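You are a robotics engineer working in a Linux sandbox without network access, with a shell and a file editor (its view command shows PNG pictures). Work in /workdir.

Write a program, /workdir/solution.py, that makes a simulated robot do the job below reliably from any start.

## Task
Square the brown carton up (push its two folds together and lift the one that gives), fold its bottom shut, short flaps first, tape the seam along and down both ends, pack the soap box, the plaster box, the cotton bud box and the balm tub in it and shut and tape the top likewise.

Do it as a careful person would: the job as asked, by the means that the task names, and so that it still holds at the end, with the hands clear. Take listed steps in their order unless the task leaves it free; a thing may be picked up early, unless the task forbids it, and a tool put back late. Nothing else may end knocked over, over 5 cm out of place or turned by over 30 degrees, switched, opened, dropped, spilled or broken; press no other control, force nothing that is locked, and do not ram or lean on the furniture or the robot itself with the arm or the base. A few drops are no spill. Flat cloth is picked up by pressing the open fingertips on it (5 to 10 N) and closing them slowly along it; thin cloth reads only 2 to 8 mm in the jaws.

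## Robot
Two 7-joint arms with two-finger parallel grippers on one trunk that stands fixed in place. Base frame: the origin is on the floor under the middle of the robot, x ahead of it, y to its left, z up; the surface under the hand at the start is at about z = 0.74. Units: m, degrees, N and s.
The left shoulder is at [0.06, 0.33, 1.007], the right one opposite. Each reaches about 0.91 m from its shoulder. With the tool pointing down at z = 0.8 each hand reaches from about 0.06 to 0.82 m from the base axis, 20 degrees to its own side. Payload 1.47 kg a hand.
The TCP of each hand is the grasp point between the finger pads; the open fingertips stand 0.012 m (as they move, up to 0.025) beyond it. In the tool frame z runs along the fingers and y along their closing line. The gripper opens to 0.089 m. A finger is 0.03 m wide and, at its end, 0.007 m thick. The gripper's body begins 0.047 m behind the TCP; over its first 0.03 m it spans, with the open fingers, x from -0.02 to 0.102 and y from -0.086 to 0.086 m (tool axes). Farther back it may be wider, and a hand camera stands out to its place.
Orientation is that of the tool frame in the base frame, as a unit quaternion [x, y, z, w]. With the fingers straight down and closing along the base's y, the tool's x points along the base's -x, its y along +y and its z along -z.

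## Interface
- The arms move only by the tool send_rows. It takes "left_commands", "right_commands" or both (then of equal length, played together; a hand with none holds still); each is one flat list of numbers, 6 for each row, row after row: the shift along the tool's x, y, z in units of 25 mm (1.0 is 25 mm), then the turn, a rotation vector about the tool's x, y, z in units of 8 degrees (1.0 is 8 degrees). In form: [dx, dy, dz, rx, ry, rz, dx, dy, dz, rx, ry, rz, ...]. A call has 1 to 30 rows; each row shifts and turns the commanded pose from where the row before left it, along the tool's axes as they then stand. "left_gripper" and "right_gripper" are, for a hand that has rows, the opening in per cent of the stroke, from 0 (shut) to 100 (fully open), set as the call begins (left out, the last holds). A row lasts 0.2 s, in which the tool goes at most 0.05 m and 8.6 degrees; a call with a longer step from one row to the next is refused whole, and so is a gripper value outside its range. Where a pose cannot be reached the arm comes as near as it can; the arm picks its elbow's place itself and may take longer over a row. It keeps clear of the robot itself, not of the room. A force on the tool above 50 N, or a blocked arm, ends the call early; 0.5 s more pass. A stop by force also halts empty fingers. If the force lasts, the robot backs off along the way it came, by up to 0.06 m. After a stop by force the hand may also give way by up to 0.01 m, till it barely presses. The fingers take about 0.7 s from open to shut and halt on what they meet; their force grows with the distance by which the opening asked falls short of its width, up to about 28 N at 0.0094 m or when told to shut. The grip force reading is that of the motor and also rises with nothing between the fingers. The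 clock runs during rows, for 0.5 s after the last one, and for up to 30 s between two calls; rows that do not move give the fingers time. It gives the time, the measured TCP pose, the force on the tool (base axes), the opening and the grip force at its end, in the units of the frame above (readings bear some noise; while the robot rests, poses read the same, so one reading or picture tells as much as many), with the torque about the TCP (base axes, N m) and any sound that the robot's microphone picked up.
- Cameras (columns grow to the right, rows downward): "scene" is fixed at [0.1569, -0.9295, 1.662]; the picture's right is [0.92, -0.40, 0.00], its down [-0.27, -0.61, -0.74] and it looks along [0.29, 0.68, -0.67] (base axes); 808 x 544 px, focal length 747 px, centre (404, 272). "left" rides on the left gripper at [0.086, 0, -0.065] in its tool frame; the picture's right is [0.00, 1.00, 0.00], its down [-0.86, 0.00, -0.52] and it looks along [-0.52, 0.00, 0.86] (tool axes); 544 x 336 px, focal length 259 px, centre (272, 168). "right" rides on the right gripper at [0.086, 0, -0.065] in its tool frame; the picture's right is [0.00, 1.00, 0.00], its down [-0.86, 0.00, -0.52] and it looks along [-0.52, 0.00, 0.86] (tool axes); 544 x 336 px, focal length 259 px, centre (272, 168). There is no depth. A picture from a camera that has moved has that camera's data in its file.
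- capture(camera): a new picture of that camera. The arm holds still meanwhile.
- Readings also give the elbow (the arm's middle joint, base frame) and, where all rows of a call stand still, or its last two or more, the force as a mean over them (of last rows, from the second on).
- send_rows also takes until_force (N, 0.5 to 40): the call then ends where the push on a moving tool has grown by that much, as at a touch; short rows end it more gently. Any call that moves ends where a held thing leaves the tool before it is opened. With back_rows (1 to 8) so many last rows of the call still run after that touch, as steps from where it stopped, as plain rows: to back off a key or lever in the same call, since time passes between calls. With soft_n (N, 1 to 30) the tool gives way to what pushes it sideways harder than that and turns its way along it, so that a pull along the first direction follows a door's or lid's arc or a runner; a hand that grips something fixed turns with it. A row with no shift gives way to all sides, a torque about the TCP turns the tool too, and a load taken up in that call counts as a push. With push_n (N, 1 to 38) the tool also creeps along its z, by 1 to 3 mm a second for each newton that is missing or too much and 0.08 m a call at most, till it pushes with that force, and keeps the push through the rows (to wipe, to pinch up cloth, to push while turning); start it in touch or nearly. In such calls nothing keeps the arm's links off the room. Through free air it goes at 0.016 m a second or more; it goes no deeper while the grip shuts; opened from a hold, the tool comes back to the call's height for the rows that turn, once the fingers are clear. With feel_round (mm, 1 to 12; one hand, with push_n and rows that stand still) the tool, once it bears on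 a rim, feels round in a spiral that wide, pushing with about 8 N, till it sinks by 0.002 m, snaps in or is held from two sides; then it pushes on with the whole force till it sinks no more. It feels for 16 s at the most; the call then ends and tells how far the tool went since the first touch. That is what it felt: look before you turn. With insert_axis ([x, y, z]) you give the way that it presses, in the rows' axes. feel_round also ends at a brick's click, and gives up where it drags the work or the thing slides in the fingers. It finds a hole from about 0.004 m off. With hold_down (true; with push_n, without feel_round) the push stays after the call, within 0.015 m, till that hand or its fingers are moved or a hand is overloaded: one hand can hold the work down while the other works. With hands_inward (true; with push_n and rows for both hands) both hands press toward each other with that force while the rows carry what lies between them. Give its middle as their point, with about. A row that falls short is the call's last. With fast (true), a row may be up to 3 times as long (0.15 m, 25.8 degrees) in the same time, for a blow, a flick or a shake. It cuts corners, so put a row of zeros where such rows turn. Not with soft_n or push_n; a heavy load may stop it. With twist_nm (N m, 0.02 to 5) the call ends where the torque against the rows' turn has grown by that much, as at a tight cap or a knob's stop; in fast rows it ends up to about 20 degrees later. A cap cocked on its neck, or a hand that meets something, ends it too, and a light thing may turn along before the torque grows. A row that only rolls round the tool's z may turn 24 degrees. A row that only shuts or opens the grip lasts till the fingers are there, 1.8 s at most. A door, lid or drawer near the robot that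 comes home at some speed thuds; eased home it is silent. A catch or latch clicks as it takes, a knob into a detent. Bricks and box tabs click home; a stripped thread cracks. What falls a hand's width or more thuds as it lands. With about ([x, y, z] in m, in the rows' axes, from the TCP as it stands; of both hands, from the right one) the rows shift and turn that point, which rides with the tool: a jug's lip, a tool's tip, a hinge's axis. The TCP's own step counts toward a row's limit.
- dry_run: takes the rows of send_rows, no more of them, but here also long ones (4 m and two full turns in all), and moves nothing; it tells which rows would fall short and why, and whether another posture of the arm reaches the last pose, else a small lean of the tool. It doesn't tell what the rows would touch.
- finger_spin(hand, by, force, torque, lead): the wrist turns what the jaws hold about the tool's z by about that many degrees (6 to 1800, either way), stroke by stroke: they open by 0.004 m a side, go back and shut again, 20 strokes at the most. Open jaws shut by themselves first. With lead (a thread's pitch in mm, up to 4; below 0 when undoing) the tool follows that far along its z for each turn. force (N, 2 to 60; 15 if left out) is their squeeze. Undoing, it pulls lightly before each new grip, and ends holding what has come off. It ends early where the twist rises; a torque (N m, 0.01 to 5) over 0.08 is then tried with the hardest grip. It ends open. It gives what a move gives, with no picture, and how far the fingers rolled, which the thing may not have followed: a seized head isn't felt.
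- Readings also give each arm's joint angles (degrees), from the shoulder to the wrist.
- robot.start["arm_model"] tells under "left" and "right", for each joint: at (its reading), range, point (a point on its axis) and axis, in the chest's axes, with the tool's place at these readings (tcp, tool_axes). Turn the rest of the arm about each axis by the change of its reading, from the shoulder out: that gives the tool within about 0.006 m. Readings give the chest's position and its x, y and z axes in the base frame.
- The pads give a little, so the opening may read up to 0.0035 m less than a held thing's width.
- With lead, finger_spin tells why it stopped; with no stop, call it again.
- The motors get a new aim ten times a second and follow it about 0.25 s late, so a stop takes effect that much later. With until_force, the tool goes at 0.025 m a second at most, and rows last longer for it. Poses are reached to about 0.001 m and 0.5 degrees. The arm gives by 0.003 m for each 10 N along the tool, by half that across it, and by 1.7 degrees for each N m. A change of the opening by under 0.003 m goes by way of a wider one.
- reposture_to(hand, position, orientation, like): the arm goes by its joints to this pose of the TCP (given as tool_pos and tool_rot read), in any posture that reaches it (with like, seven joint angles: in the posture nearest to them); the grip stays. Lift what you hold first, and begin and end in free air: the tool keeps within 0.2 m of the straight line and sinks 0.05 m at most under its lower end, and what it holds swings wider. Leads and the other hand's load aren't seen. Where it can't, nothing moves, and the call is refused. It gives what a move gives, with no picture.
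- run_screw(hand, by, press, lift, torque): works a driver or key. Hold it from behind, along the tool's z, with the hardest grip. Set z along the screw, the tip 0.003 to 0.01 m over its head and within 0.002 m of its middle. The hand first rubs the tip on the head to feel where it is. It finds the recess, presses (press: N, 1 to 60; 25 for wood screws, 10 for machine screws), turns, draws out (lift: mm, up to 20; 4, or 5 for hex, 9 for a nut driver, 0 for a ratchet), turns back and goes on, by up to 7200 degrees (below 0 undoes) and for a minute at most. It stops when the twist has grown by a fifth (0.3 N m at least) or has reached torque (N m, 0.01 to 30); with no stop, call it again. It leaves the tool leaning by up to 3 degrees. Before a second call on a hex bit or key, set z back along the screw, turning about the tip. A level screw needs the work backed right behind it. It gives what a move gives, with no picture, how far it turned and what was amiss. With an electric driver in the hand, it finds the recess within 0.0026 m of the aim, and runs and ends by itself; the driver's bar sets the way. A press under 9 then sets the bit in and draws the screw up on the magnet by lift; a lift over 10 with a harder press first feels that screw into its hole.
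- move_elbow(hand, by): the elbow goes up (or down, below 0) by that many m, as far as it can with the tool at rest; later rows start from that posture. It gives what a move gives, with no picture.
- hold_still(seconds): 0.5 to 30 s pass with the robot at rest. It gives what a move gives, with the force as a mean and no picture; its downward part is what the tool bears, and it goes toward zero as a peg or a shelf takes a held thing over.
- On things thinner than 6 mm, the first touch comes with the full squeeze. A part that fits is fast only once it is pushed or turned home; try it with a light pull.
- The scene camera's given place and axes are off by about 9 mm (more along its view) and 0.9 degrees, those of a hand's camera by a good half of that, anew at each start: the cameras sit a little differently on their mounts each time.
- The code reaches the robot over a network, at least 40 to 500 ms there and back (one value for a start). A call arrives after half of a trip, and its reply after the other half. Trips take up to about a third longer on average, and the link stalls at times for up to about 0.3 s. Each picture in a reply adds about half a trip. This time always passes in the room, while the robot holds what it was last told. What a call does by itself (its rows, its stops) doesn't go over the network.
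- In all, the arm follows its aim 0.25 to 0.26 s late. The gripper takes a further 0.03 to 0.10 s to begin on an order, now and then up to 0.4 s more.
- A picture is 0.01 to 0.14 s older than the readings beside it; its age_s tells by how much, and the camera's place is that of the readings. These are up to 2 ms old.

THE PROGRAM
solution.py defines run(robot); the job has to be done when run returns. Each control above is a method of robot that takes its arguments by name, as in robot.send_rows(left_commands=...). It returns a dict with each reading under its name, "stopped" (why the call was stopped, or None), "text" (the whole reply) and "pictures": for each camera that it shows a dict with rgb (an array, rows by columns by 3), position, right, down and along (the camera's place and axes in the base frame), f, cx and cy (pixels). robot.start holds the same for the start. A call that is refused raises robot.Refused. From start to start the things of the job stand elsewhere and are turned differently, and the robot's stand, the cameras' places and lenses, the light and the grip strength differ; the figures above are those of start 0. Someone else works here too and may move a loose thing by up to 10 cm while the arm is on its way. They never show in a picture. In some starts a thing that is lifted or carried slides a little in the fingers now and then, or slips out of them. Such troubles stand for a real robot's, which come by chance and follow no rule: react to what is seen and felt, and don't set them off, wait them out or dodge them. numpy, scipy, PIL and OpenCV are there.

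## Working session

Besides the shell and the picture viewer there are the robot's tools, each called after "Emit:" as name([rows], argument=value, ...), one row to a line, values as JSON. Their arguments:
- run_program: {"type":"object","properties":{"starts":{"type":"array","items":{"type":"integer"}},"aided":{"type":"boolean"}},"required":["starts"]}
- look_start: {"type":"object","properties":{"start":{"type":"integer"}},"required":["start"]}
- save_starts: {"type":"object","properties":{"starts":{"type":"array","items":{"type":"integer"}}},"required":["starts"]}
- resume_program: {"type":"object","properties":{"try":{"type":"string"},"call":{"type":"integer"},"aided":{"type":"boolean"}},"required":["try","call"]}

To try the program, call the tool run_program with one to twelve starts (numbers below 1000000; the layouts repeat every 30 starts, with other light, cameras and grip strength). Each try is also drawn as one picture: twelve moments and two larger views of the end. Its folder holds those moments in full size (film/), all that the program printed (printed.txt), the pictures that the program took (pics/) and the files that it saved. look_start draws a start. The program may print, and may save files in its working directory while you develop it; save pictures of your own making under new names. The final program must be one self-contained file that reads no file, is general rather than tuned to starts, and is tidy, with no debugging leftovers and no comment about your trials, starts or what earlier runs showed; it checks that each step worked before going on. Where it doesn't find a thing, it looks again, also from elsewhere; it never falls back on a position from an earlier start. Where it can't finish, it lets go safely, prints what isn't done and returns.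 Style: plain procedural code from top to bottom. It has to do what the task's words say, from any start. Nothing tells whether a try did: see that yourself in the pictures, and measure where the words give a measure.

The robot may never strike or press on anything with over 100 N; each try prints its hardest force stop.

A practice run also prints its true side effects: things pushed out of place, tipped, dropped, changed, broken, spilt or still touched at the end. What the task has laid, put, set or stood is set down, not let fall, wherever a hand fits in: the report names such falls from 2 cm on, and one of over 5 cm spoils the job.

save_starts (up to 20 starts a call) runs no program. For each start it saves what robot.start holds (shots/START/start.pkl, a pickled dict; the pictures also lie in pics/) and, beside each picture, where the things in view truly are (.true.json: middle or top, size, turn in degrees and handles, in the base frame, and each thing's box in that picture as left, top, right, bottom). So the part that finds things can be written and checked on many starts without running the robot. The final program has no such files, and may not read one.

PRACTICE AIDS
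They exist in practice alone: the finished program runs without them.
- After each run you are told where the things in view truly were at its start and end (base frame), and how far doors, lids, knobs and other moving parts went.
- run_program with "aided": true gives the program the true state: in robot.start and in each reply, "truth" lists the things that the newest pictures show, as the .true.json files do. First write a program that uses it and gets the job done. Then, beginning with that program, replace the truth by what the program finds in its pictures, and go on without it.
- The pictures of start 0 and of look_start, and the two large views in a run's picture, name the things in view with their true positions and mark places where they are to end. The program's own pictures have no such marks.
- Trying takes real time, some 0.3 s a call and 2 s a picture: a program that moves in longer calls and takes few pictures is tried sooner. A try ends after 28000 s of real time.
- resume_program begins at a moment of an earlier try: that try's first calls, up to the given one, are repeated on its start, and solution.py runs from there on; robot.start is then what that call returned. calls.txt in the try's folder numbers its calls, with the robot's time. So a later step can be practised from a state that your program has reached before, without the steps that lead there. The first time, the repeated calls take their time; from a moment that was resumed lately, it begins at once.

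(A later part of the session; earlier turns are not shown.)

```bash
cd /workdir && bash dev/final.sh && cp solution.py old/final_082.py && cp -r src old/src_082 && for c in "0.371 -0.055" "0.571 0.045"; do python dev/fake.py $c 8 | cut -c1-160 | head -12; done; sed -n '/^def hand_for/,/^def distances/p;/^def set_down/,/^def fetch_good/p' solution.py
```

```text
unused: []
reach_in {'fingers'}
1715 lines, longest 156 over 140: 15
(0.371, -0.055) time 899 calls 451
   bring_gun:407 bo rshelf=6
   pack:631 up lJ7=0
(0.571, 0.045) time 901 calls 452
   tape_seam:471 up lsing=40
def hand_for(name, spot):
    """The hand that fetches a stray thing from a spot."""
    return "left" if name in GOODS or spot[1] > S["box"]["mid"][1] + 0.27 else "right"


def find_stray(name, near):
    """Look for a thing that may lie anyhow: first where it was lost, then all round the carton, and at last from right above it."""
    tilts = [turn(Y, pitch) @ turn(X, roll) for pitch, roll in product((0, 25, 50, -20), range(0, 360, 45))]
    (x, y, z), aside = S["box"]["mid"], 0.3 if name in GOODS else -0.3
    spots, thing = [near, (x + 0.1, y + 0.15), (x + 0.1, y - 0.15), (x, y + aside), (x + 0.1, y + 0.47), (x - 0.11, y)], None
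    while spots:
        spot, glimpse = spots.pop(0), thing
        hand = hand_for(name, spot)
        other = HANDS[hand == "left"]
        swing(other, (np.array([0.35, 0.42 * SIDES[other], 1.06]), tool_axes(-Z, X)), CAMERA_FAR)
        grip(hand, STROKE)
        views = S["views"] = look_twice(hand, spot)
        if name in GOODS:
            thing = good_in(views, name) or good_in(views[::-1], name)
        else:
            floors = product(views, (TABLE, z + HALF_H))
            thing = gun_in(views, [guess for view, floor in floors for guess in gun_guesses(view, tilts, floor)])
        if glimpse or thing and norm(thing[0][:2] - spot[:2]) < 0.04:
            if spot[0] > S["back"][0] - 0.12:
                find_leaflet(hand)
            return hand, thing or glimpse
        if thing:
            spots.insert(0, thing[0])
    raise Trouble("the %s is not to be seen" % name)


def distances(points):
def set_down(hand, parts, middle, spot, end_heading, height, lean=0):
    """Carry what the hand has seized till its middle is over a spot, and lower it till the fingertips are at about the height.

    The hand turns as near to the heading as the arm allows. A thing that stood on edge is leant, so that it comes to lie flat."""
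    axes, width = levelled(S[hand][1]), reading(hand, "width")
    for yaw in sorted(range(-110, 111, 5), key=lambda option: abs(option - end_heading)) - np.array(heading(axes)):
        x, y, _ = spot + turn(Z, yaw) @ (S[hand][0] + TIP * S[hand][1][:, 2] - middle)
        end = place(np.array([x, y, TABLE + height]), turn(Z, yaw) @ turn(axes[:, 0] * [1, 1, 0], lean) @ axes, [0, 0, TIP])
        if norm(end[0] - WRIST * end[1][:, 2] + 0.13 * Z - shoulder(hand)) < 0.69:
            break
    if not carry_low(hand, parts, end):
        carry_high(hand, end, yaw)
    with suppress(Trouble):
        go({hand: end}, until_force=3)
        go({hand: end}, until_force=5, widths={hand: width - 0.003})
    release(hand, width + 0.025)
    shift(hand, -0.08 * end[1][:, 2], step=0.01)
    rise(height=1.06)


def seize_gun(hand, gun):
    """Grip a stray tape gun by its handle's neck, or else across its roll. Returns the height to lower that grip to, or None without room."""
    nose, across, face = gun[1].T
    # The side plate covers the neck where it lies uppermost.
    neck, hub = (gun[0] + gun[1] @ at for at in ([-0.05 if face[2] > 0.75 else -0.062, GUN_GRIP[1], 0], GUN_HUB))
    closing, width = (across, 0.021) if abs(face[2]) > 0.75 else (unit(np.cross(Z, nose)), 0.031)
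    if seize(hand, neck, [closing], width, 0.01, lambda fingers: fingers @ nose > -0.1):
        return 0.018
    if abs(face[2]) < 0.25 and seize(hand, hub, [face], 2 * GUN_HALF, -0.02, lambda fingers: abs(fingers @ nose) < 0.55):
        return 0.05


def fetch_gun(near):
    """Bring a tape gun that fell back to its place, the right way up.

    From far to the left, the left hand first brings it beside the carton. It is turned over at a free spot beside its place."""
    home, (x, y, _) = S["home"], S["box"]["mid"]
    free = np.array([S["back"][0] - 0.155, min(home[0][1] - 0.03, y - 0.375), TABLE + GUN_HALF])
    for _ in range(9):
        (hand, gun), near = find_stray("tape gun", near), free
        nose, _, face = gun[1].T
        if at_home(gun):
            return
        if face[2] < -0.97 and norm(gun[0] - free) < 0.05 and nose[0] < -cos(30):
            lift_gun(level(gun))
            return_gun()
            continue
        height, parts = seize_gun(hand, gun), gun_shape(gun)
        if not height:
            near = gun[0] + gun[1] @ GUN_HUB
            shove(hand, parts, near, home[0])
        elif hand == "left":
            near = np.array([min(free[0], x + 0.06), y + 0.21, TABLE])
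            set_down(hand, parts, gun[0], near, 0, height)
        elif abs(face[2]) > 0.75:
            goal = heading(S[hand][1]) + ((heading(home[1]) if face[2] > 0 else 180) - heading(gun[1]) + 180) % 360 - 180
            near = home[0] if face[2] > 0 and abs(goal) < 110 else free
            set_down(hand, parts, gun[0], near, goal, height)
        else:
            set_down(hand, parts, gun[0], free, 0, height, -42 * np.sign(face @ S[hand][1][:, 1]))
    raise Trouble("the tape gun cannot be brought back")


def fetch_good(name, near):
```

```bash
cd /workdir && cmp solution.py old/final_082.py && echo same && ls runs | tail -4
```

```text
same
079_start7
079_start8
080_start20
081_start7
```

Emit:
run_program(starts=[241,242,243,244,245,246,247,248,249,250,251,252])

```text
start 241: the program ran to its end; ended at 996 s after 503 calls; force stops 0; side effects: none; picture: runs/082_start241/film.png
truly, at the start (base frame, m): brown carton middle [0.371, -0.055, 0.742], turned -90.0 degrees; soap box middle [0.554, 0.271, 0.761], turned 85.0 degrees; brown carton inside top [0.326, -0.055, 0.818], turned -90.0 degrees; plaster box middle [0.563, 0.361, 0.759], turned 85.0 degrees; cotton bud box middle [0.433, 0.283, 0.763], turned 85.0 degrees; balm tub middle [0.442, 0.373, 0.762], turned 85.0 degrees; goods board middle [0.497, 0.322, 0.744], turned 85.0 degrees; brown carton left wall middle [0.371, -0.02, 0.748], turned to 2.0 degrees (shut 90.0, open 0.0); brown carton left top flap middle [0.456, -0.02, 0.748], turned to 0.0 degrees (shut 90.0, open 0.0); brown carton front top flap middle [0.46, -0.055, 0.742], turned to 0.0 degrees (shut 90.0, open 0.0); brown carton left bottom flap middle [0.286, -0.02, 0.748], turned to 0.0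 degrees (shut 90.0, open 0.0); brown carton front bottom flap middle [0.282, -0.055, 0.742], turned to 0.0 degrees (shut 90.0, open 0.0); brown carton back wall middle [0.371, -0.205, 0.751], turned to 178.0 degrees (shut 90.0, open 0.0); brown carton back top flap middle [0.46, -0.205, 0.751], turned to 0.0 degrees (shut 90.0, open 0.0); brown carton back bottom flap middle [0.282, -0.205, 0.751], turned to 0.0 degrees (shut 90.0, open 0.0); leaflet middle [0.705, -0.127, 0.873], turned -95.0 degrees
truly, at the end (base frame, m): brown carton middle [0.486, -0.089, 0.792], turned -91.0 degrees; brown carton right top flap middle [0.407, -0.161, 0.839], turned to 90.0 degrees (shut 90.0, open 0.0); brown carton left top flap middle [0.411, -0.014, 0.839], turned to 90.0 degrees (shut 90.0, open 0.0); brown carton left wall middle [0.411, 0.025, 0.792], turned to 89.7 degrees (shut 90.0, open 0.0); brown carton right wall middle [0.406, -0.199, 0.792], turned to 89.7 degrees (shut 90.0, open 0.0); brown carton back top flap middle [0.37, -0.087, 0.843], turned to 90.3 degrees (shut 90.0, open 0.0); brown carton front top flap middle [0.447, -0.088, 0.843], turned to 90.3 degrees (shut 90.0, open 0.0); red tape gun middle [0.5, -0.458, 0.769], turned -14.0 degrees; brown carton back wall middle [0.332, -0.086, 0.792], turned to 90.3 degrees (shut 90.0, open 0.0); goods board middle [0.497, 0.322, 0.744], turned 84.0 degrees; leaflet middle [0.705, -0.127, 0.873], turned -95.0 degrees
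truly, parts that move: brown carton left wall turns from 90 (shut) to 0 (open) degrees: 2 at the start, 2 to 135 on the way, 89.7 at the end; brown carton left top flap turns from 90 (shut) to 0 (open) degrees: 0 at the start, 0 to 137.1 on the way, 90 at the end; brown carton front top flap turns from 90 (shut) to 0 (open) degrees: 0 at the start, -2.2 to 90.3 on the way, 90.3 at the end; brown carton left bottom flap turns from 90 (shut) to 0 (open) degrees: 0 at the start, 0 to 141.4 on the way, 89.7 at the end; brown carton front bottom flap turns from 90 (shut) to 0 (open) degrees: 0 at the start, 0 to 90.3 on the way, 90 at the end; brown carton back wall turns from 90 (shut) to 0 (open) degrees: 178 at the start, 45 to 178 on the way, 90.3 at the end; brown carton back top flap turns from 90 (shut) to 0 (open) degrees: 0 at the start, -3.5 to 90.3 on the way, 90.3 at the end; brown carton back bottom flap turns from 90 (shut) to 0 (open) degrees: 0 at the start, 0 to 90.3 on the way, 90 at the end

start 242: the program ran to its end; ended at 1529 s after 763 calls; force stops 0; side effects: none; picture: runs/082_start242/film.png
truly, at the start (base frame, m): brown carton middle [0.421, -0.055, 0.742], turned -90.0 degrees; soap box middle [0.441, 0.28, 0.761], turned 59.0 degrees; brown carton inside top [0.376, -0.055, 0.818], turned -90.0 degrees; plaster box middle [0.488, 0.357, 0.759], turned 59.0 degrees; cotton bud box middle [0.337, 0.344, 0.763], turned 59.0 degrees; balm tub middle [0.383, 0.421, 0.762], turned 59.0 degrees; brown carton left wall middle [0.421, -0.02, 0.748], turned to 2.0 degrees (shut 90.0, open 0.0); brown carton left bottom flap middle [0.336, -0.02, 0.748], turned to 0.0 degrees (shut 90.0, open 0.0); brown carton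 front bottom flap middle [0.332, -0.055, 0.742], turned to 0.0 degrees (shut 90.0, open 0.0); brown carton back wall middle [0.421, -0.205, 0.751], turned to 178.0 degrees (shut 90.0, open 0.0); brown carton back bottom flap middle [0.332, -0.205, 0.751], turned to 0.0 degrees (shut 90.0, open 0.0); brown carton left top flap middle [0.506, -0.02, 0.748], turned to 0.0 degrees (shut 90.0, open 0.0); goods board middle [0.411, 0.351, 0.744], turned 59.0 degrees; brown carton front top flap middle [0.51, -0.055, 0.742], turned to 0.0 degrees (shut 90.0, open 0.0); brown carton right wall middle [0.421, -0.24, 0.744], turned to 2.0 degrees (shut 90.0, open 0.0); brown carton right bottom flap middle [0.336, -0.24, 0.744], turned to -0.0 degrees (shut 90.0, open 0.0)
truly, at the end (base frame, m): brown carton middle [0.48, -0.094, 0.792], turned -94.0 degrees; brown carton right top flap middle [0.399, -0.163, 0.839], turned to 90.0 degrees (shut 90.0, open 0.0); brown carton left top flap middle [0.409, -0.016, 0.839], turned to 90.0 degrees (shut 90.0, open 0.0); brown carton right wall middle [0.397, -0.201, 0.792], turned to 89.6 degrees (shut 90.0, open 0.0); brown carton left wall middle [0.411, 0.022, 0.792], turned to 89.6 degrees (shut 90.0, open 0.0); brown carton back top flap middle [0.365, -0.087, 0.843], turned to 90.3 degrees (shut 90.0, open 0.0); brown carton front top flap middle [0.442, -0.091, 0.843], turned to 90.3 degrees (shut 90.0, open 0.0); red tape gun middle [0.474, -0.468, 0.769], turned 3.0 degrees; brown carton back wall middle [0.327, -0.085, 0.792], turned to 90.4 degrees (shut 90.0, open 0.0); goods board middle [0.411, 0.351, 0.744], turned 59.0 degrees; leaflet middle [0.795, -0.18, 0.873], turned -93.0 degrees
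truly, parts that move: brown carton left wall turns from 90 (shut) to 0 (open) degrees: 2 at the start, 2 to 135 on the way, 89.6 at the end; brown carton left bottom flap turns from 90 (shut) to 0 (open) degrees: 0 at the start, 0 to 141.5 on the way, 89.7 at the end; brown carton front bottom flap turns from 90 (shut) to 0 (open) degrees: 0 at the start, 0 to 90.3 on the way, 90 at the end; brown carton back wall turns from 90 (shut) to 0 (open) degrees: 178 at the start, 45 to 178 on the way, 90.4 at the end; brown carton back bottom flap turns from 90 (shut) to 0 (open) degrees: 0 at the start, 0 to 90.3 on the way, 90 at the end; brown carton left top flap turns from 90 (shut) to 0 (open) degrees: 0 at the start, 0 to 136.9 on the way, 90 at the end; brown carton front top flap turns from 90 (shut) to 0 (open) degrees: 0 at the start, -2.6 to 90.3 on the way, 90.3 at the end; brown carton right wall turns from 90 (shut) to 0 (open) degrees: 2 at the start, 2 to 135 on the way, 89.6 at the end
Trouble: a thing slipped out of the right hand
Trouble: a thing slipped out of the left hand
Trouble: the tape gun does not hang in the fingers as it should

start 243: the program ran to its end; ended at 1145 s after 569 calls; force stops 0; side effects: none; picture: runs/082_start243/film.png
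truly, at the start (base frame, m): brown carton middle [0.371, -0.055, 0.742], turned -90.0 degrees; soap box middle [0.428, 0.356, 0.761], turned -95.0 degrees; brown carton inside top [0.326, -0.055, 0.818], turned -90.0 degrees; plaster box middle [0.421, 0.266, 0.759], turned -95.0 degrees; cotton bud box middle [0.549, 0.346, 0.763], turned -95.0 degrees; balm tub middle [0.542, 0.257, 0.762], turned -95.0 degrees; brown carton left top flap middle [0.456, -0.02, 0.748], turned to 0.0 degrees (shut 90.0, open 0.0); brown carton front top flap middle [0.46, -0.055, 0.742], turned to 0.0 degrees (shut 90.0, open 0.0); brown carton left wall middle [0.371, -0.02, 0.748], turned to 2.0 degrees (shut 90.0, open 0.0); brown carton back top flap middle [0.46, -0.205, 0.751], turned to 0.0 degrees (shut 90.0, open 0.0); brown carton back wall middle [0.371, -0.205, 0.751], turned to 178.0 degrees (shut 90.0, open 0.0); brown carton left bottom flap middle [0.286, -0.02, 0.748], turned to 0.0 degrees (shut 90.0, open 0.0); brown carton front bottom flap middle [0.282, -0.055, 0.742], turned to 0.0 degrees (shut 90.0, open 0.0); leaflet middle [0.736, -0.127, 0.873], turned -97.0 degrees; brown carton back bottom flap middle [0.282, -0.205, 0.751], turned to 0.0 degrees (shut 90.0, open 0.0)
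truly, at the end (base frame, m): brown carton middle [0.483, -0.083, 0.792], turned -89.0 degrees; brown carton right top flap middle [0.408, -0.159, 0.839], turned to 90.0 degrees (shut 90.0, open 0.0); brown carton left top flap middle [0.404, -0.011, 0.839], turned to 90.0 degrees (shut 90.0, open 0.0); brown carton right wall middle [0.408, -0.197, 0.792], turned to 89.8 degrees (shut 90.0, open 0.0); brown carton left wall middle [0.403, 0.027, 0.792], turned to 89.8 degrees (shut 90.0, open 0.0); brown carton back top flap middle [0.367, -0.086, 0.843], turned to 90.3 degrees (shut 90.0, open 0.0); brown carton front top flap middle [0.445, -0.084, 0.843], turned to 90.3 degrees (shut 90.0, open 0.0); red tape gun middle [0.476, -0.47, 0.769], turned -5.0 degrees; goods board middle [0.486, 0.306, 0.744], turned -95.0 degrees; brown carton back wall middle [0.329, -0.087, 0.792], turned to 90.2 degrees (shut 90.0, open 0.0); leaflet middle [0.736, -0.127, 0.873], turned -97.0 degrees
truly, parts that move: brown carton left top flap turns from 90 (shut) to 0 (open) degrees: 0 at the start, 0 to 137.7 on the way, 90 at the end; brown carton front top flap turns from 90 (shut) to 0 (open) degrees: 0 at the start, -3.5 to 90.3 on the way, 90.3 at the end; brown carton left wall turns from 90 (shut) to 0 (open) degrees: 2 at the start, 2 to 135 on the way, 89.8 at the end; brown carton back top flap turns from 90 (shut) to 0 (open) degrees: 0 at the start, -2.8 to 90.3 on the way, 90.3 at the end; brown carton back wall turns from 90 (shut) to 0 (open) degrees: 178 at the start, 45 to 178 on the way, 90.2 at the end; brown carton left bottom flap turns from 90 (shut) to 0 (open) degrees: 0 at the start, 0 to 141.4 on the way, 89.7 at the end; brown carton front bottom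 flap turns from 90 (shut) to 0 (open) degrees: 0 at the start, 0 to 90.3 on the way, 90 at the end; brown carton back bottom flap turns from 90 (shut) to 0 (open) degrees: 0 at the start, 0 to 90.3 on the way, 90 at the end
Trouble: a thing slipped out of the right hand

start 244: the program ran to its end; ended at 1114 s after 508 calls; force stops 0; side effects: none; picture: runs/082_start244/film.png
truly, at the start (base frame, m): brown carton middle [0.571, -0.055, 0.742], turned -90.0 degrees; soap box middle [0.522, 0.261, 0.761], turned -91.0 degrees; brown carton inside top [0.526, -0.055, 0.818], turned -90.0 degrees; plaster box middle [0.52, 0.171, 0.759], turned -91.0 degrees; cotton bud box middle [0.644, 0.259, 0.763], turned -91.0 degrees; balm tub middle [0.642, 0.169, 0.762], turned -91.0 degrees; brown carton front bottom flap middle [0.482, -0.055, 0.742], turned to 0.0 degrees (shut 90.0, open 0.0); brown carton back bottom flap middle [0.482, -0.205, 0.751], turned to 0.0 degrees (shut 90.0, open 0.0); brown carton left bottom flap middle [0.486, -0.02, 0.748], turned to 0.0 degrees (shut 90.0, open 0.0); brown carton right bottom flap middle [0.486, -0.24, 0.744], turned to -0.0 degrees (shut 90.0, open 0.0); brown carton back wall middle [0.571, -0.205, 0.751], turned to 178.0 degrees (shut 90.0, open 0.0); brown carton left wall middle [0.571, -0.02, 0.748], turned to 2.0 degrees (shut 90.0, open 0.0); brown carton right wall middle [0.571, -0.24, 0.744], turned to 2.0 degrees (shut 90.0, open 0.0); goods board middle [0.583, 0.215, 0.744], turned -91.0 degrees; brown carton front top flap middle [0.66, -0.055, 0.742], turned to 0.0 degrees (shut 90.0, open 0.0); brown carton left top flap middle [0.656, -0.02, 0.748], turned to 0.0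 degrees (shut 90.0, open 0.0)
truly, at the end (base frame, m): brown carton middle [0.569, -0.095, 0.792], turned -93.0 degrees; brown carton right top flap middle [0.488, -0.166, 0.839], turned to 90.0 degrees (shut 90.0, open 0.0); brown carton left top flap middle [0.496, -0.018, 0.839], turned to 90.0 degrees (shut 90.0, open 0.0); brown carton right wall middle [0.486, -0.204, 0.792], turned to 89.6 degrees (shut 90.0, open 0.0); brown carton left wall middle [0.497, 0.02, 0.792], turned to 89.6 degrees (shut 90.0, open 0.0); goods board middle [0.583, 0.215, 0.744], turned -91.0 degrees; brown carton back top flap middle [0.453, -0.09, 0.843], turned to 90.3 degrees (shut 90.0, open 0.0); brown carton front top flap middle [0.53, -0.094, 0.843], turned to 90.3 degrees (shut 90.0, open 0.0); brown carton back wall middle [0.415, -0.089, 0.792], turned to 90.4 degrees (shut 90.0, open 0.0); red tape gun middle [0.618, -0.471, 0.769], turned 12.0 degrees
truly, parts that move: brown carton front bottom flap turns from 90 (shut) to 0 (open) degrees: 0 at the start, 0 to 90.3 on the way, 90 at the end; brown carton back bottom flap turns from 90 (shut) to 0 (open) degrees: 0 at the start, 0 to 90.3 on the way, 90 at the end; brown carton left bottom flap turns from 90 (shut) to 0 (open) degrees: 0 at the start, 0 to 142.3 on the way, 89.7 at the end; brown carton right bottom flap turns from 90 (shut) to 0 (open) degrees: -0 at the start, -0 to 141.9 on the way, 89.7 at the end; brown carton back wall turns from 90 (shut) to 0 (open) degrees: 178 at the start, 45 to 178 on the way, 90.4 at the end; brown carton left wall turns from 90 (shut) to 0 (open) degrees: 2 at the start, 2 to 135 on the way, 89.6 at the end; brown carton right wall turns from 90 (shut) to 0 (open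) degrees: 2 at the start, 2 to 135 on the way, 89.6 at the end; brown carton front top flap turns from 90 (shut) to 0 (open) degrees: 0 at the start, -2.5 to 90.3 on the way, 90.3 at the end

start 245: the program ran to its end; ended at 1565 s after 730 calls; force stops 0; side effects: none; picture: runs/082_start245/film.png
truly, at the start (base frame, m): brown carton middle [0.571, -0.005, 0.742], turned -90.0 degrees; soap box middle [0.524, 0.305, 0.761], turned -90.0 degrees; brown carton inside top [0.526, -0.005, 0.818], turned -90.0 degrees; plaster box middle [0.524, 0.215, 0.759], turned -90.0 degrees; cotton bud box middle [0.646, 0.305, 0.763], turned -90.0 degrees; balm tub middle [0.646, 0.215, 0.762], turned -90.0 degrees; brown carton back bottom flap middle [0.482, -0.155, 0.751], turned to 0.0 degrees (shut 90.0, open 0.0); brown carton right bottom flap middle [0.486, -0.19, 0.744], turned to -0.0 degrees (shut 90.0, open 0.0); brown carton front bottom flap middle [0.482, -0.005, 0.742], turned to 0.0 degrees (shut 90.0, open 0.0); brown carton left bottom flap middle [0.486, 0.03, 0.748], turned to 0.0 degrees (shut 90.0, open 0.0); brown carton back wall middle [0.571, -0.155, 0.751], turned to 178.0 degrees (shut 90.0, open 0.0); brown carton right wall middle [0.571, -0.19, 0.744], turned to 2.0 degrees (shut 90.0, open 0.0); goods board middle [0.586, 0.26, 0.744], turned -90.0 degrees; brown carton left wall middle [0.571, 0.03, 0.748], turned to 2.0 degrees (shut 90.0, open 0.0); brown carton back top flap middle [0.66, -0.155, 0.751], turned to 0.0 degrees (shut 90.0, open 0.0); brown carton right top flap middle [0.656, -0.19, 0.744], turned to -0.0 degrees (shut 90.0, open 0.0)
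truly, at the end (base frame, m): brown carton middle [0.562, -0.085, 0.792], turned -90.0 degrees; soap box middle [0.534, -0.137, 0.762], turned 0.0 degrees; plaster box middle [0.463, -0.138, 0.76], turned -3.0 degrees; cotton bud box middle [0.531, -0.033, 0.764], turned -179.0 degrees; balm tub middle [0.461, -0.035, 0.764], turned -175.0 degrees; brown carton left top flap middle [0.486, -0.011, 0.845], turned to 82.2 degrees (shut 90.0, open 0.0); brown carton right top flap middle [0.485, -0.159, 0.843], turned to 84.9 degrees (shut 90.0, open 0.0); brown carton back top flap middle [0.42, -0.085, 0.88], turned to 16.6 degrees (shut 90.0, open 0.0); brown carton front top flap middle [0.553, -0.085, 0.88], turned to 14.6 degrees (shut 90.0, open 0.0); brown carton left wall middle [0.486, 0.027, 0.793], turned to 89.6 degrees (shut 90.0, open 0.0); brown carton right wall middle [0.485, -0.197, 0.793], turned to 89.6 degrees (shut 90.0, open 0.0); brown carton back wall middle [0.409, -0.085, 0.793], turned to 90.4 degrees (shut 90.0, open 0.0); brown carton left bottom flap middle [0.486, -0.011, 0.746], turned to 89.7 degrees (shut 90.0, open 0.0); brown carton right bottom flap middle [0.485, -0.158, 0.746], turned to 89.7 degrees (shut 90.0, open 0.0); goods board middle [0.586, 0.26, 0.744], turned -90.0 degrees; red tape gun middle [0.641, -0.422, 0.769], turned 8.0 degrees
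truly, parts that move: brown carton back bottom flap turns from 90 (shut) to 0 (open) degrees: 0 at the start, 0 to 90.3 on the way, 89.9 at the end; brown carton right bottom flap turns from 90 (shut) to 0 (open) degrees: -0 at the start, -0 to 142.1 on the way, 89.7 at the end; brown carton front bottom flap turns from 90 (shut) to 0 (open) degrees: 0 at the start, 0 to 90.3 on the way, 89.9 at the end; brown carton left bottom flap turns from 90 (shut) to 0 (open) degrees: 0 at the start, 0 to 142.2 on the way, 89.7 at the end; brown carton back wall turns from 90 (shut) to 0 (open) degrees: 178 at the start, 45 to 178 on the way, 90.4 at the end; brown carton right wall turns from 90 (shut) to 0 (open) degrees: 2 at the start, 2 to 135 on the way, 89.6 at the end; brown carton left wall turns from 90 (shut) to 0 (open) degrees: 2 at the start, 2 to 135 on the way, 89.6 at the end; brown carton back top flap turns from 90 (shut) to 0 (open) degrees: 0 at the start, -3.8 to 30.9 on the way, 16.6 at the end
Trouble: the long flaps jam on the short ones
Trouble: the long flaps jam on the short ones
Trouble: the long flaps jam on the short ones
Trouble: the long flaps jam on the short ones
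Trouble: the long flaps jam on the short ones
Trouble: the long flaps jam on the short ones
Trouble: the long flaps jam on the short ones
Trouble: the long flaps jam on the short ones
Trouble: the long flaps jam on the short ones
Trouble: the carton is not where it should be
Not done: shut and tape the top

start 246: the program ran to its end; ended at 1160 s after 499 calls; force stops 0; side effects: none; picture: runs/082_start246/film.png
truly, at the start (base frame, m): brown carton middle [0.471, -0.055, 0.742], turned -90.0 degrees; soap box middle [0.424, 0.255, 0.761], turned -90.0 degrees; brown carton inside top [0.426, -0.055, 0.818], turned -90.0 degrees; plaster box middle [0.424, 0.165, 0.759], turned -90.0 degrees; cotton bud box middle [0.546, 0.255, 0.763], turned -90.0 degrees; balm tub middle [0.546, 0.165, 0.762], turned -90.0 degrees; brown carton back wall middle [0.471, -0.205, 0.751], turned to 178.0 degrees (shut 90.0, open 0.0); brown carton back bottom flap middle [0.382, -0.205, 0.751], turned to 0.0 degrees (shut 90.0, open 0.0); brown carton right wall middle [0.471, -0.24, 0.744], turned to 2.0 degrees (shut 90.0, open 0.0); brown carton right bottom flap middle [0.386, -0.24, 0.744], turned to -0.0 degrees (shut 90.0, open 0.0); brown carton front bottom flap middle [0.382, -0.055, 0.742], turned to 0.0 degrees (shut 90.0, open 0.0); brown carton left wall middle [0.471, -0.02, 0.748], turned to 2.0 degrees (shut 90.0, open 0.0); brown carton back top flap middle [0.56, -0.205, 0.751], turned to 0.0 degrees (shut 90.0, open 0.0); brown carton left bottom flap middle [0.386, -0.02, 0.748], turned to 0.0 degrees (shut 90.0, open 0.0); brown carton right top flap middle [0.556, -0.24, 0.744], turned to -0.0 degrees (shut 90.0, open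 0.0); brown carton front top flap middle [0.56, -0.055, 0.742], turned to 0.0 degrees (shut 90.0, open 0.0)
truly, at the end (base frame, m): brown carton middle [0.479, -0.093, 0.792], turned -93.0 degrees; brown carton right top flap middle [0.398, -0.163, 0.839], turned to 90.0 degrees (shut 90.0, open 0.0); brown carton left top flap middle [0.406, -0.016, 0.839], turned to 90.0 degrees (shut 90.0, open 0.0); brown carton right wall middle [0.396, -0.201, 0.792], turned to 89.7 degrees (shut 90.0, open 0.0); brown carton left wall middle [0.408, 0.022, 0.792], turned to 89.7 degrees (shut 90.0, open 0.0); goods board middle [0.486, 0.21, 0.744], turned -90.0 degrees; brown carton back top flap middle [0.363, -0.088, 0.843], turned to 90.3 degrees (shut 90.0, open 0.0); brown carton front top flap middle [0.441, -0.091, 0.843], turned to 90.3 degrees (shut 90.0, open 0.0); brown carton back wall middle [0.325, -0.086, 0.792], turned to 90.3 degrees (shut 90.0, open 0.0); red tape gun middle [0.529, -0.475, 0.769], turned 15.0 degrees
truly, parts that move: brown carton back wall turns from 90 (shut) to 0 (open) degrees: 178 at the start, 45 to 178 on the way, 90.3 at the end; brown carton back bottom flap turns from 90 (shut) to 0 (open) degrees: 0 at the start, -1.5 to 90.3 on the way, 90 at the end; brown carton right wall turns from 90 (shut) to 0 (open) degrees: 2 at the start, 2 to 135 on the way, 89.7 at the end; brown carton right bottom flap turns from 90 (shut) to 0 (open) degrees: -0 at the start, -0 to 143.1 on the way, 89.7 at the end; brown carton front bottom flap turns from 90 (shut) to 0 (open) degrees: 0 at the start, -1.5 to 90.3 on the way, 90 at the end; brown carton left wall turns from 90 (shut) to 0 (open) degrees: 2 at the start, 2 to 135 on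 the way, 89.7 at the end; brown carton back top flap turns from 90 (shut) to 0 (open) degrees: 0 at the start, -4 to 90.3 on the way, 90.3 at the end; brown carton left bottom flap turns from 90 (shut) to 0 (open) degrees: 0 at the start, 0 to 140.7 on the way, 89.7 at the end

start 247: the program ran to its end; ended at 1043 s after 508 calls; force stops 0; side effects: none; picture: runs/082_start247/film.png
truly, at the start (base frame, m): brown carton middle [0.521, -0.055, 0.742], turned -90.0 degrees; soap box middle [0.474, 0.255, 0.761], turned -90.0 degrees; brown carton inside top [0.476, -0.055, 0.818], turned -90.0 degrees; plaster box middle [0.474, 0.165, 0.759], turned -90.0 degrees; cotton bud box middle [0.596, 0.255, 0.763], turned -90.0 degrees; balm tub middle [0.596, 0.165, 0.762], turned -90.0 degrees; brown carton back bottom flap middle [0.432, -0.205, 0.751], turned to 0.0 degrees (shut 90.0, open 0.0); brown carton back wall middle [0.521, -0.205, 0.751], turned to 178.0 degrees (shut 90.0, open 0.0); brown carton front bottom flap middle [0.432, -0.055, 0.742], turned to 0.0 degrees (shut 90.0, open 0.0); brown carton left bottom flap middle [0.436, -0.02, 0.748], turned to 0.0 degrees (shut 90.0, open 0.0); brown carton back top flap middle [0.61, -0.205, 0.751], turned to 0.0 degrees (shut 90.0, open 0.0); brown carton left wall middle [0.521, -0.02, 0.748], turned to 2.0 degrees (shut 90.0, open 0.0); goods board middle [0.536, 0.21, 0.744], turned -90.0 degrees; brown carton front top flap middle [0.61, -0.055, 0.742], turned to 0.0 degrees (shut 90.0, open 0.0); brown carton left top flap middle [0.606, -0.02, 0.748], turned to 0.0 degrees (shut 90.0, open 0.0); red tape gun middle [0.657, -0.441, 0.769], turned -4.0 degrees
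truly, at the end (base frame, m): brown carton middle [0.51, -0.095, 0.792], turned -93.0 degrees; brown carton right top flap middle [0.429, -0.165, 0.839], turned to 90.0 degrees (shut 90.0, open 0.0); brown carton left top flap middle [0.438, -0.018, 0.839], turned to 90.0 degrees (shut 90.0, open 0.0); brown carton right wall middle [0.427, -0.203, 0.792], turned to 89.5 degrees (shut 90.0, open 0.0); brown carton left wall middle [0.44, 0.02, 0.792], turned to 89.5 degrees (shut 90.0, open 0.0); goods board middle [0.536, 0.21, 0.744], turned -90.0 degrees; brown carton back top flap middle [0.395, -0.09, 0.843], turned to 90.3 degrees (shut 90.0, open 0.0); brown carton front top flap middle [0.472, -0.093, 0.843], turned to 90.3 degrees (shut 90.0, open 0.0); brown carton back wall middle [0.357, -0.088, 0.792], turned to 90.5 degrees (shut 90.0, open 0.0); red tape gun middle [0.656, -0.443, 0.769], turned -4.0 degrees
truly, parts that move: brown carton back bottom flap turns from 90 (shut) to 0 (open) degrees: 0 at the start, 0 to 90.3 on the way, 90 at the end; brown carton back wall turns from 90 (shut) to 0 (open) degrees: 178 at the start, 45 to 178 on the way, 90.5 at the end; brown carton front bottom flap turns from 90 (shut) to 0 (open) degrees: 0 at the start, 0 to 90.3 on the way, 90 at the end; brown carton left bottom flap turns from 90 (shut) to 0 (open) degrees: 0 at the start, 0 to 141.6 on the way, 89.7 at the end; brown carton back top flap turns from 90 (shut) to 0 (open) degrees: 0 at the start, -3.5 to 90.3 on the way, 90.3 at the end; brown carton left wall turns from 90 (shut) to 0 (open) degrees: 2 at the start, 2 to 135 on the way, 89.5 at the end; brown carton front top flap turns from 90 (shut) to 0 (open) degrees: 0 at the start, -2.4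 to 90.3 on the way, 90.3 at the end; brown carton left top flap turns from 90 (shut) to 0 (open) degrees: 0 at the start, 0 to 136.5 on the way, 90 at the end

start 248: the program ran to its end; ended at 972 s after 507 calls; force stops 0; side effects: none; picture: runs/082_start248/film.png
truly, at the start (base frame, m): brown carton middle [0.421, -0.055, 0.742], turned -90.0 degrees; soap box middle [0.374, 0.255, 0.761], turned -90.0 degrees; brown carton inside top [0.376, -0.055, 0.818], turned -90.0 degrees; plaster box middle [0.374, 0.165, 0.759], turned -90.0 degrees; cotton bud box middle [0.496, 0.255, 0.763], turned -90.0 degrees; balm tub middle [0.496, 0.165, 0.762], turned -90.0 degrees; goods board middle [0.436, 0.21, 0.744], turned -90.0 degrees; brown carton back bottom flap middle [0.332, -0.205, 0.751], turned to 0.0 degrees (shut 90.0, open 0.0); brown carton back wall middle [0.421, -0.205, 0.751], turned to 178.0 degrees (shut 90.0, open 0.0); brown carton front bottom flap middle [0.332, -0.055, 0.742], turned to 0.0 degrees (shut 90.0, open 0.0); brown carton left bottom flap middle [0.336, -0.02, 0.748], turned to 0.0 degrees (shut 90.0, open 0.0); brown carton right bottom flap middle [0.336, -0.24, 0.744], turned to -0.0 degrees (shut 90.0, open 0.0); brown carton left wall middle [0.421, -0.02, 0.748], turned to 2.0 degrees (shut 90.0, open 0.0); brown carton right wall middle [0.421, -0.24, 0.744], turned to 2.0 degrees (shut 90.0, open 0.0); brown carton back top flap middle [0.51, -0.205, 0.751], turned to 0.0 degrees (shut 90.0, open 0.0); brown carton front top flap middle [0.51, -0.055, 0.742], turned to 0.0 degrees (shut 90.0, open 0.0)
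truly, at the end (base frame, m): brown carton middle [0.494, -0.089, 0.792], turned -93.0 degrees; brown carton right top flap middle [0.414, -0.159, 0.839], turned to 90.0 degrees (shut 90.0, open 0.0); brown carton left top flap middle [0.421, -0.012, 0.839], turned to 90.0 degrees (shut 90.0, open 0.0); brown carton right wall middle [0.412, -0.198, 0.792], turned to 89.7 degrees (shut 90.0, open 0.0); brown carton left wall middle [0.422, 0.026, 0.792], turned to 89.7 degrees (shut 90.0, open 0.0); goods board middle [0.436, 0.21, 0.744], turned -90.0 degrees; red tape gun middle [0.429, -0.452, 0.769], turned -2.0 degrees; brown carton back top flap middle [0.379, -0.084, 0.843], turned to 90.3 degrees (shut 90.0, open 0.0); brown carton front top flap middle [0.456, -0.087, 0.843], turned to 90.3 degrees (shut 90.0, open 0.0); brown carton back wall middle [0.341, -0.083, 0.792], turned to 90.3 degrees (shut 90.0, open 0.0); leaflet middle [0.713, -0.127, 0.873], turned -87.0 degrees
truly, parts that move: brown carton back bottom flap turns from 90 (shut) to 0 (open) degrees: 0 at the start, 0 to 90.3 on the way, 90 at the end; brown carton back wall turns from 90 (shut) to 0 (open) degrees: 178 at the start, 45 to 178 on the way, 90.3 at the end; brown carton front bottom flap turns from 90 (shut) to 0 (open) degrees: 0 at the start, 0 to 90.3 on the way, 90 at the end; brown carton left bottom flap turns from 90 (shut) to 0 (open) degrees: 0 at the start, 0 to 140.8 on the way, 89.7 at the end; brown carton right bottom flap turns from 90 (shut) to 0 (open) degrees: -0 at the start, -0 to 142.5 on the way, 89.7 at the end; brown carton left wall turns from 90 (shut) to 0 (open) degrees: 2 at the start, 2 to 135 on the way, 89.7 at the end; brown carton right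 wall turns from 90 (shut) to 0 (open) degrees: 2 at the start, 2 to 135 on the way, 89.7 at the end; brown carton back top flap turns from 90 (shut) to 0 (open) degrees: 0 at the start, -3.5 to 90.3 on the way, 90.3 at the end

start 249: the program ran to its end; ended at 1120 s after 568 calls; force stops 0; side effects: none; picture: runs/082_start249/film.png
truly, at the start (base frame, m): brown carton middle [0.521, -0.055, 0.742], turned -90.0 degrees; soap box middle [0.576, 0.418, 0.761], turned -125.0 degrees; brown carton inside top [0.476, -0.055, 0.818], turned -90.0 degrees; plaster box middle [0.524, 0.345, 0.759], turned -125.0 degrees; cotton bud box middle [0.675, 0.347, 0.763], turned -125.0 degrees; balm tub middle [0.623, 0.274, 0.762], turned -125.0 degrees; brown carton back bottom flap middle [0.432, -0.205, 0.751], turned to 0.0 degrees (shut 90.0, open 0.0); brown carton front bottom flap middle [0.432, -0.055, 0.742], turned to 0.0 degrees (shut 90.0, open 0.0); brown carton back wall middle [0.521, -0.205, 0.751], turned to 178.0 degrees (shut 90.0, open 0.0); brown carton left bottom flap middle [0.436, -0.02, 0.748], turned to 0.0 degrees (shut 90.0, open 0.0); brown carton right bottom flap middle [0.436, -0.24, 0.744], turned to -0.0 degrees (shut 90.0, open 0.0); brown carton left wall middle [0.521, -0.02, 0.748], turned to 2.0 degrees (shut 90.0, open 0.0); brown carton right wall middle [0.521, -0.24, 0.744], turned to 2.0 degrees (shut 90.0, open 0.0); brown carton back top flap middle [0.61, -0.205, 0.751], turned to 0.0 degrees (shut 90.0, open 0.0); brown carton front top flap middle [0.61, -0.055, 0.742], turned to 0.0 degrees (shut 90.0, open 0.0); brown carton left top flap middle [0.606, -0.02, 0.748], turned to 0.0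 degrees (shut 90.0, open 0.0)
truly, at the end (base frame, m): brown carton middle [0.527, -0.088, 0.792], turned -90.0 degrees; brown carton right top flap middle [0.45, -0.162, 0.839], turned to 90.0 degrees (shut 90.0, open 0.0); brown carton left top flap middle [0.451, -0.014, 0.839], turned to 90.0 degrees (shut 90.0, open 0.0); brown carton right wall middle [0.45, -0.2, 0.792], turned to 89.8 degrees (shut 90.0, open 0.0); brown carton left wall middle [0.451, 0.024, 0.792], turned to 89.8 degrees (shut 90.0, open 0.0); brown carton back top flap middle [0.412, -0.088, 0.843], turned to 90.3 degrees (shut 90.0, open 0.0); brown carton front top flap middle [0.489, -0.088, 0.843], turned to 90.3 degrees (shut 90.0, open 0.0); brown carton back wall middle [0.374, -0.088, 0.792], turned to 90.2 degrees (shut 90.0, open 0.0); goods board middle [0.601, 0.345, 0.744], turned -125.0 degrees
truly, parts that move: brown carton back bottom flap turns from 90 (shut) to 0 (open) degrees: 0 at the start, 0 to 90.3 on the way, 90 at the end; brown carton front bottom flap turns from 90 (shut) to 0 (open) degrees: 0 at the start, 0 to 90.3 on the way, 90 at the end; brown carton back wall turns from 90 (shut) to 0 (open) degrees: 178 at the start, 45 to 178 on the way, 90.2 at the end; brown carton left bottom flap turns from 90 (shut) to 0 (open) degrees: 0 at the start, 0 to 141.7 on the way, 89.7 at the end; brown carton right bottom flap turns from 90 (shut) to 0 (open) degrees: -0 at the start, -0 to 141.5 on the way, 89.7 at the end; brown carton left wall turns from 90 (shut) to 0 (open) degrees: 2 at the start, 2 to 135 on the way, 89.8 at the end; brown carton right wall turns from 90 (shut) to 0 (open) degrees: 2 at the start, 2 to 135 on the way, 89.8 at the end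; brown carton back top flap turns from 90 (shut) to 0 (open) degrees: 0 at the start, -4 to 90.3 on the way, 90.3 at the end
Trouble: a thing slipped out of the right hand

start 250: the program ran to its end; ended at 1149 s after 532 calls; force stops 0; side effects: none; picture: runs/082_start250/film.png
truly, at the start (base frame, m): brown carton middle [0.371, -0.005, 0.742], turned -90.0 degrees; soap box middle [0.305, 0.429, 0.761], turned -89.0 degrees; brown carton inside top [0.326, -0.005, 0.818], turned -90.0 degrees; plaster box middle [0.306, 0.339, 0.759], turned -89.0 degrees; cotton bud box middle [0.427, 0.431, 0.763], turned -89.0 degrees; balm tub middle [0.428, 0.341, 0.762], turned -89.0 degrees; brown carton left top flap middle [0.456, 0.03, 0.748], turned to 0.0 degrees (shut 90.0, open 0.0); brown carton front top flap middle [0.46, -0.005, 0.742], turned to 0.0 degrees (shut 90.0, open 0.0); brown carton left wall middle [0.371, 0.03, 0.748], turned to 2.0 degrees (shut 90.0, open 0.0); goods board middle [0.367, 0.385, 0.744], turned -89.0 degrees; brown carton left bottom flap middle [0.286, 0.03, 0.748], turned to 0.0 degrees (shut 90.0, open 0.0); brown carton back top flap middle [0.46, -0.155, 0.751], turned to 0.0 degrees (shut 90.0, open 0.0); brown carton front bottom flap middle [0.282, -0.005, 0.742], turned to 0.0 degrees (shut 90.0, open 0.0); leaflet middle [0.718, -0.076, 0.873], turned -81.0 degrees; brown carton back wall middle [0.371, -0.155, 0.751], turned to 178.0 degrees (shut 90.0, open 0.0); brown carton right top flap middle [0.456, -0.19, 0.744], turned to -0.0 degrees (shut 90.0, open 0.0)
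truly, at the end (base frame, m): brown carton middle [0.478, -0.089, 0.792], turned -93.0 degrees; brown carton right top flap middle [0.397, -0.159, 0.839], turned to 90.0 degrees (shut 90.0, open 0.0); brown carton left top flap middle [0.405, -0.012, 0.839], turned to 90.0 degrees (shut 90.0, open 0.0); brown carton right wall middle [0.396, -0.197, 0.792], turned to 89.6 degrees (shut 90.0, open 0.0); brown carton left wall middle [0.407, 0.026, 0.792], turned to 89.6 degrees (shut 90.0, open 0.0); brown carton back top flap middle [0.363, -0.084, 0.843], turned to 90.3 degrees (shut 90.0, open 0.0); brown carton front top flap middle [0.44, -0.087, 0.843], turned to 90.3 degrees (shut 90.0, open 0.0); red tape gun middle [0.522, -0.425, 0.769], turned 17.0 degrees; brown carton back wall middle [0.324, -0.082, 0.792], turned to 90.4 degrees (shut 90.0, open 0.0); brown carton back bottom flap middle [0.363, -0.084, 0.742], turned to 90.0 degrees (shut 90.0, open 0.0); brown carton front bottom flap middle [0.44, -0.087, 0.742], turned to 90.0 degrees (shut 90.0, open 0.0); goods board middle [0.367, 0.385, 0.744], turned -89.0 degrees; leaflet middle [0.718, -0.076, 0.873], turned -81.0 degrees
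truly, parts that move: brown carton left top flap turns from 90 (shut) to 0 (open) degrees: 0 at the start, 0 to 137.1 on the way, 90 at the end; brown carton front top flap turns from 90 (shut) to 0 (open) degrees: 0 at the start, -2.5 to 90.3 on the way, 90.3 at the end; brown carton left wall turns from 90 (shut) to 0 (open) degrees: 2 at the start, 2 to 135 on the way, 89.6 at the end; brown carton left bottom flap turns from 90 (shut) to 0 (open) degrees: 0 at the start, 0 to 142.1 on the way, 89.7 at the end; brown carton back top flap turns from 90 (shut) to 0 (open) degrees: 0 at the start, -3.3 to 90.3 on the way, 90.3 at the end; brown carton front bottom flap turns from 90 (shut) to 0 (open) degrees: 0 at the start, 0 to 90.3 on the way, 90 at the end; brown carton back wall turns from 90 (shut) to 0 (open) degrees: 178 at the start, 45 to 178 on the way, 90.4 at the end; brown carton right top flap turns from 90 (shut) to 0 (open) degrees: -0 at the start, -0 to 137.8 on the way, 90 at the end
Trouble: a thing slipped out of the left hand

start 251: the program ran to its end; ended at 1048 s after 507 calls; force stops 0; side effects: none; picture: runs/082_start251/film.png
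truly, at the start (base frame, m): brown carton middle [0.521, -0.055, 0.742], turned -90.0 degrees; soap box middle [0.474, 0.255, 0.761], turned -90.0 degrees; brown carton inside top [0.476, -0.055, 0.818], turned -90.0 degrees; plaster box middle [0.474, 0.165, 0.759], turned -90.0 degrees; cotton bud box middle [0.596, 0.255, 0.763], turned -90.0 degrees; balm tub middle [0.596, 0.165, 0.762], turned -90.0 degrees; brown carton front bottom flap middle [0.432, -0.055, 0.742], turned to 0.0 degrees (shut 90.0, open 0.0); brown carton left bottom flap middle [0.436, -0.02, 0.748], turned to 0.0 degrees (shut 90.0, open 0.0); goods board middle [0.536, 0.21, 0.744], turned -90.0 degrees; brown carton back bottom flap middle [0.432, -0.205, 0.751], turned to 0.0 degrees (shut 90.0, open 0.0); brown carton left wall middle [0.521, -0.02, 0.748], turned to 2.0 degrees (shut 90.0, open 0.0); brown carton back wall middle [0.521, -0.205, 0.751], turned to 178.0 degrees (shut 90.0, open 0.0); brown carton left top flap middle [0.606, -0.02, 0.748], turned to 0.0 degrees (shut 90.0, open 0.0); brown carton front top flap middle [0.61, -0.055, 0.742], turned to 0.0 degrees (shut 90.0, open 0.0); brown carton back top flap middle [0.61, -0.205, 0.751], turned to 0.0 degrees (shut 90.0, open 0.0)
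truly, at the end (base frame, m): brown carton middle [0.517, -0.092, 0.792], turned -92.0 degrees; brown carton right top flap middle [0.438, -0.163, 0.839], turned to 90.0 degrees (shut 90.0, open 0.0); brown carton left top flap middle [0.442, -0.016, 0.839], turned to 90.0 degrees (shut 90.0, open 0.0); brown carton right wall middle [0.436, -0.201, 0.792], turned to 89.8 degrees (shut 90.0, open 0.0); brown carton left wall middle [0.443, 0.023, 0.792], turned to 89.8 degrees (shut 90.0, open 0.0); goods board middle [0.536, 0.21, 0.744], turned -90.0 degrees; brown carton back top flap middle [0.401, -0.088, 0.843], turned to 90.3 degrees (shut 90.0, open 0.0); brown carton front top flap middle [0.479, -0.09, 0.843], turned to 90.3 degrees (shut 90.0, open 0.0); brown carton back wall middle [0.363, -0.087, 0.792], turned to 90.2 degrees (shut 90.0, open 0.0); red tape gun middle [0.604, -0.455, 0.769], turned 0.0 degrees
truly, parts that move: brown carton front bottom flap turns from 90 (shut) to 0 (open) degrees: 0 at the start, 0 to 90.3 on the way, 90 at the end; brown carton left bottom flap turns from 90 (shut) to 0 (open) degrees: 0 at the start, 0 to 141.8 on the way, 89.7 at the end; brown carton back bottom flap turns from 90 (shut) to 0 (open) degrees: 0 at the start, 0 to 90.3 on the way, 90 at the end; brown carton left wall turns from 90 (shut) to 0 (open) degrees: 2 at the start, 2 to 135 on the way, 89.8 at the end; brown carton back wall turns from 90 (shut) to 0 (open) degrees: 178 at the start, 45 to 178 on the way, 90.2 at the end; brown carton left top flap turns from 90 (shut) to 0 (open) degrees: 0 at the start, 0 to 137.6 on the way, 90 at the end; brown carton front top flap turns from 90 (shut) to 0 (open) degrees: 0 at the start, -2.9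 to 90.3 on the way, 90.3 at the end; brown carton back top flap turns from 90 (shut) to 0 (open) degrees: 0 at the start, -4.6 to 90.3 on the way, 90.3 at the end

start 252: the program ran to its end; ended at 1132 s after 508 calls; force stops 0; side effects: none; picture: runs/082_start252/film.png
truly, at the start (base frame, m): brown carton middle [0.471, -0.005, 0.742], turned -90.0 degrees; soap box middle [0.424, 0.305, 0.761], turned -90.0 degrees; brown carton inside top [0.426, -0.005, 0.818], turned -90.0 degrees; plaster box middle [0.424, 0.215, 0.759], turned -90.0 degrees; cotton bud box middle [0.546, 0.305, 0.763], turned -90.0 degrees; balm tub middle [0.546, 0.215, 0.762], turned -90.0 degrees; goods board middle [0.486, 0.26, 0.744], turned -90.0 degrees; brown carton front bottom flap middle [0.382, -0.005, 0.742], turned to 0.0 degrees (shut 90.0, open 0.0); brown carton left bottom flap middle [0.386, 0.03, 0.748], turned to 0.0 degrees (shut 90.0, open 0.0); brown carton back bottom flap middle [0.382, -0.155, 0.751], turned to 0.0 degrees (shut 90.0, open 0.0); brown carton left wall middle [0.471, 0.03, 0.748], turned to 2.0 degrees (shut 90.0, open 0.0); brown carton back wall middle [0.471, -0.155, 0.751], turned to 178.0 degrees (shut 90.0, open 0.0); brown carton right bottom flap middle [0.386, -0.19, 0.744], turned to -0.0 degrees (shut 90.0, open 0.0); brown carton right wall middle [0.471, -0.19, 0.744], turned to 2.0 degrees (shut 90.0, open 0.0); brown carton left top flap middle [0.556, 0.03, 0.748], turned to 0.0 degrees (shut 90.0, open 0.0); brown carton front top flap middle [0.56, -0.005, 0.742], turned to 0.0 degrees (shut 90.0, open 0.0)
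truly, at the end (base frame, m): brown carton middle [0.476, -0.084, 0.792], turned -91.0 degrees; brown carton right top flap middle [0.398, -0.158, 0.839], turned to 90.0 degrees (shut 90.0, open 0.0); brown carton left top flap middle [0.4, -0.01, 0.839], turned to 90.0 degrees (shut 90.0, open 0.0); brown carton right wall middle [0.398, -0.196, 0.792], turned to 89.6 degrees (shut 90.0, open 0.0); brown carton left wall middle [0.4, 0.028, 0.792], turned to 89.6 degrees (shut 90.0, open 0.0); brown carton back top flap middle [0.361, -0.084, 0.843], turned to 90.3 degrees (shut 90.0, open 0.0); brown carton front top flap middle [0.438, -0.084, 0.843], turned to 90.3 degrees (shut 90.0, open 0.0); goods board middle [0.486, 0.26, 0.744], turned -90.0 degrees; brown carton back wall middle [0.322, -0.084, 0.792], turned to 90.4 degrees (shut 90.0, open 0.0); red tape gun middle [0.6, -0.433, 0.769], turned 18.0 degrees
truly, parts that move: brown carton front bottom flap turns from 90 (shut) to 0 (open) degrees: 0 at the start, 0 to 90.3 on the way, 90 at the end; brown carton left bottom flap turns from 90 (shut) to 0 (open) degrees: 0 at the start, 0 to 141.1 on the way, 89.7 at the end; brown carton back bottom flap turns from 90 (shut) to 0 (open) degrees: 0 at the start, 0 to 90.3 on the way, 90 at the end; brown carton left wall turns from 90 (shut) to 0 (open) degrees: 2 at the start, 2 to 135 on the way, 89.6 at the end; brown carton back wall turns from 90 (shut) to 0 (open) degrees: 178 at the start, 45 to 178 on the way, 90.4 at the end; brown carton right bottom flap turns from 90 (shut) to 0 (open) degrees: -0 at the start, -0 to 141.8 on the way, 89.7 at the end; brown carton right wall turns from 90 (shut) to 0 (open) degrees: 2 at the start, 2 to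 135 on the way, 89.6 at the end; brown carton left top flap turns from 90 (shut) to 0 (open) degrees: 0 at the start, 0 to 137.2 on the way, 90 at the end
```

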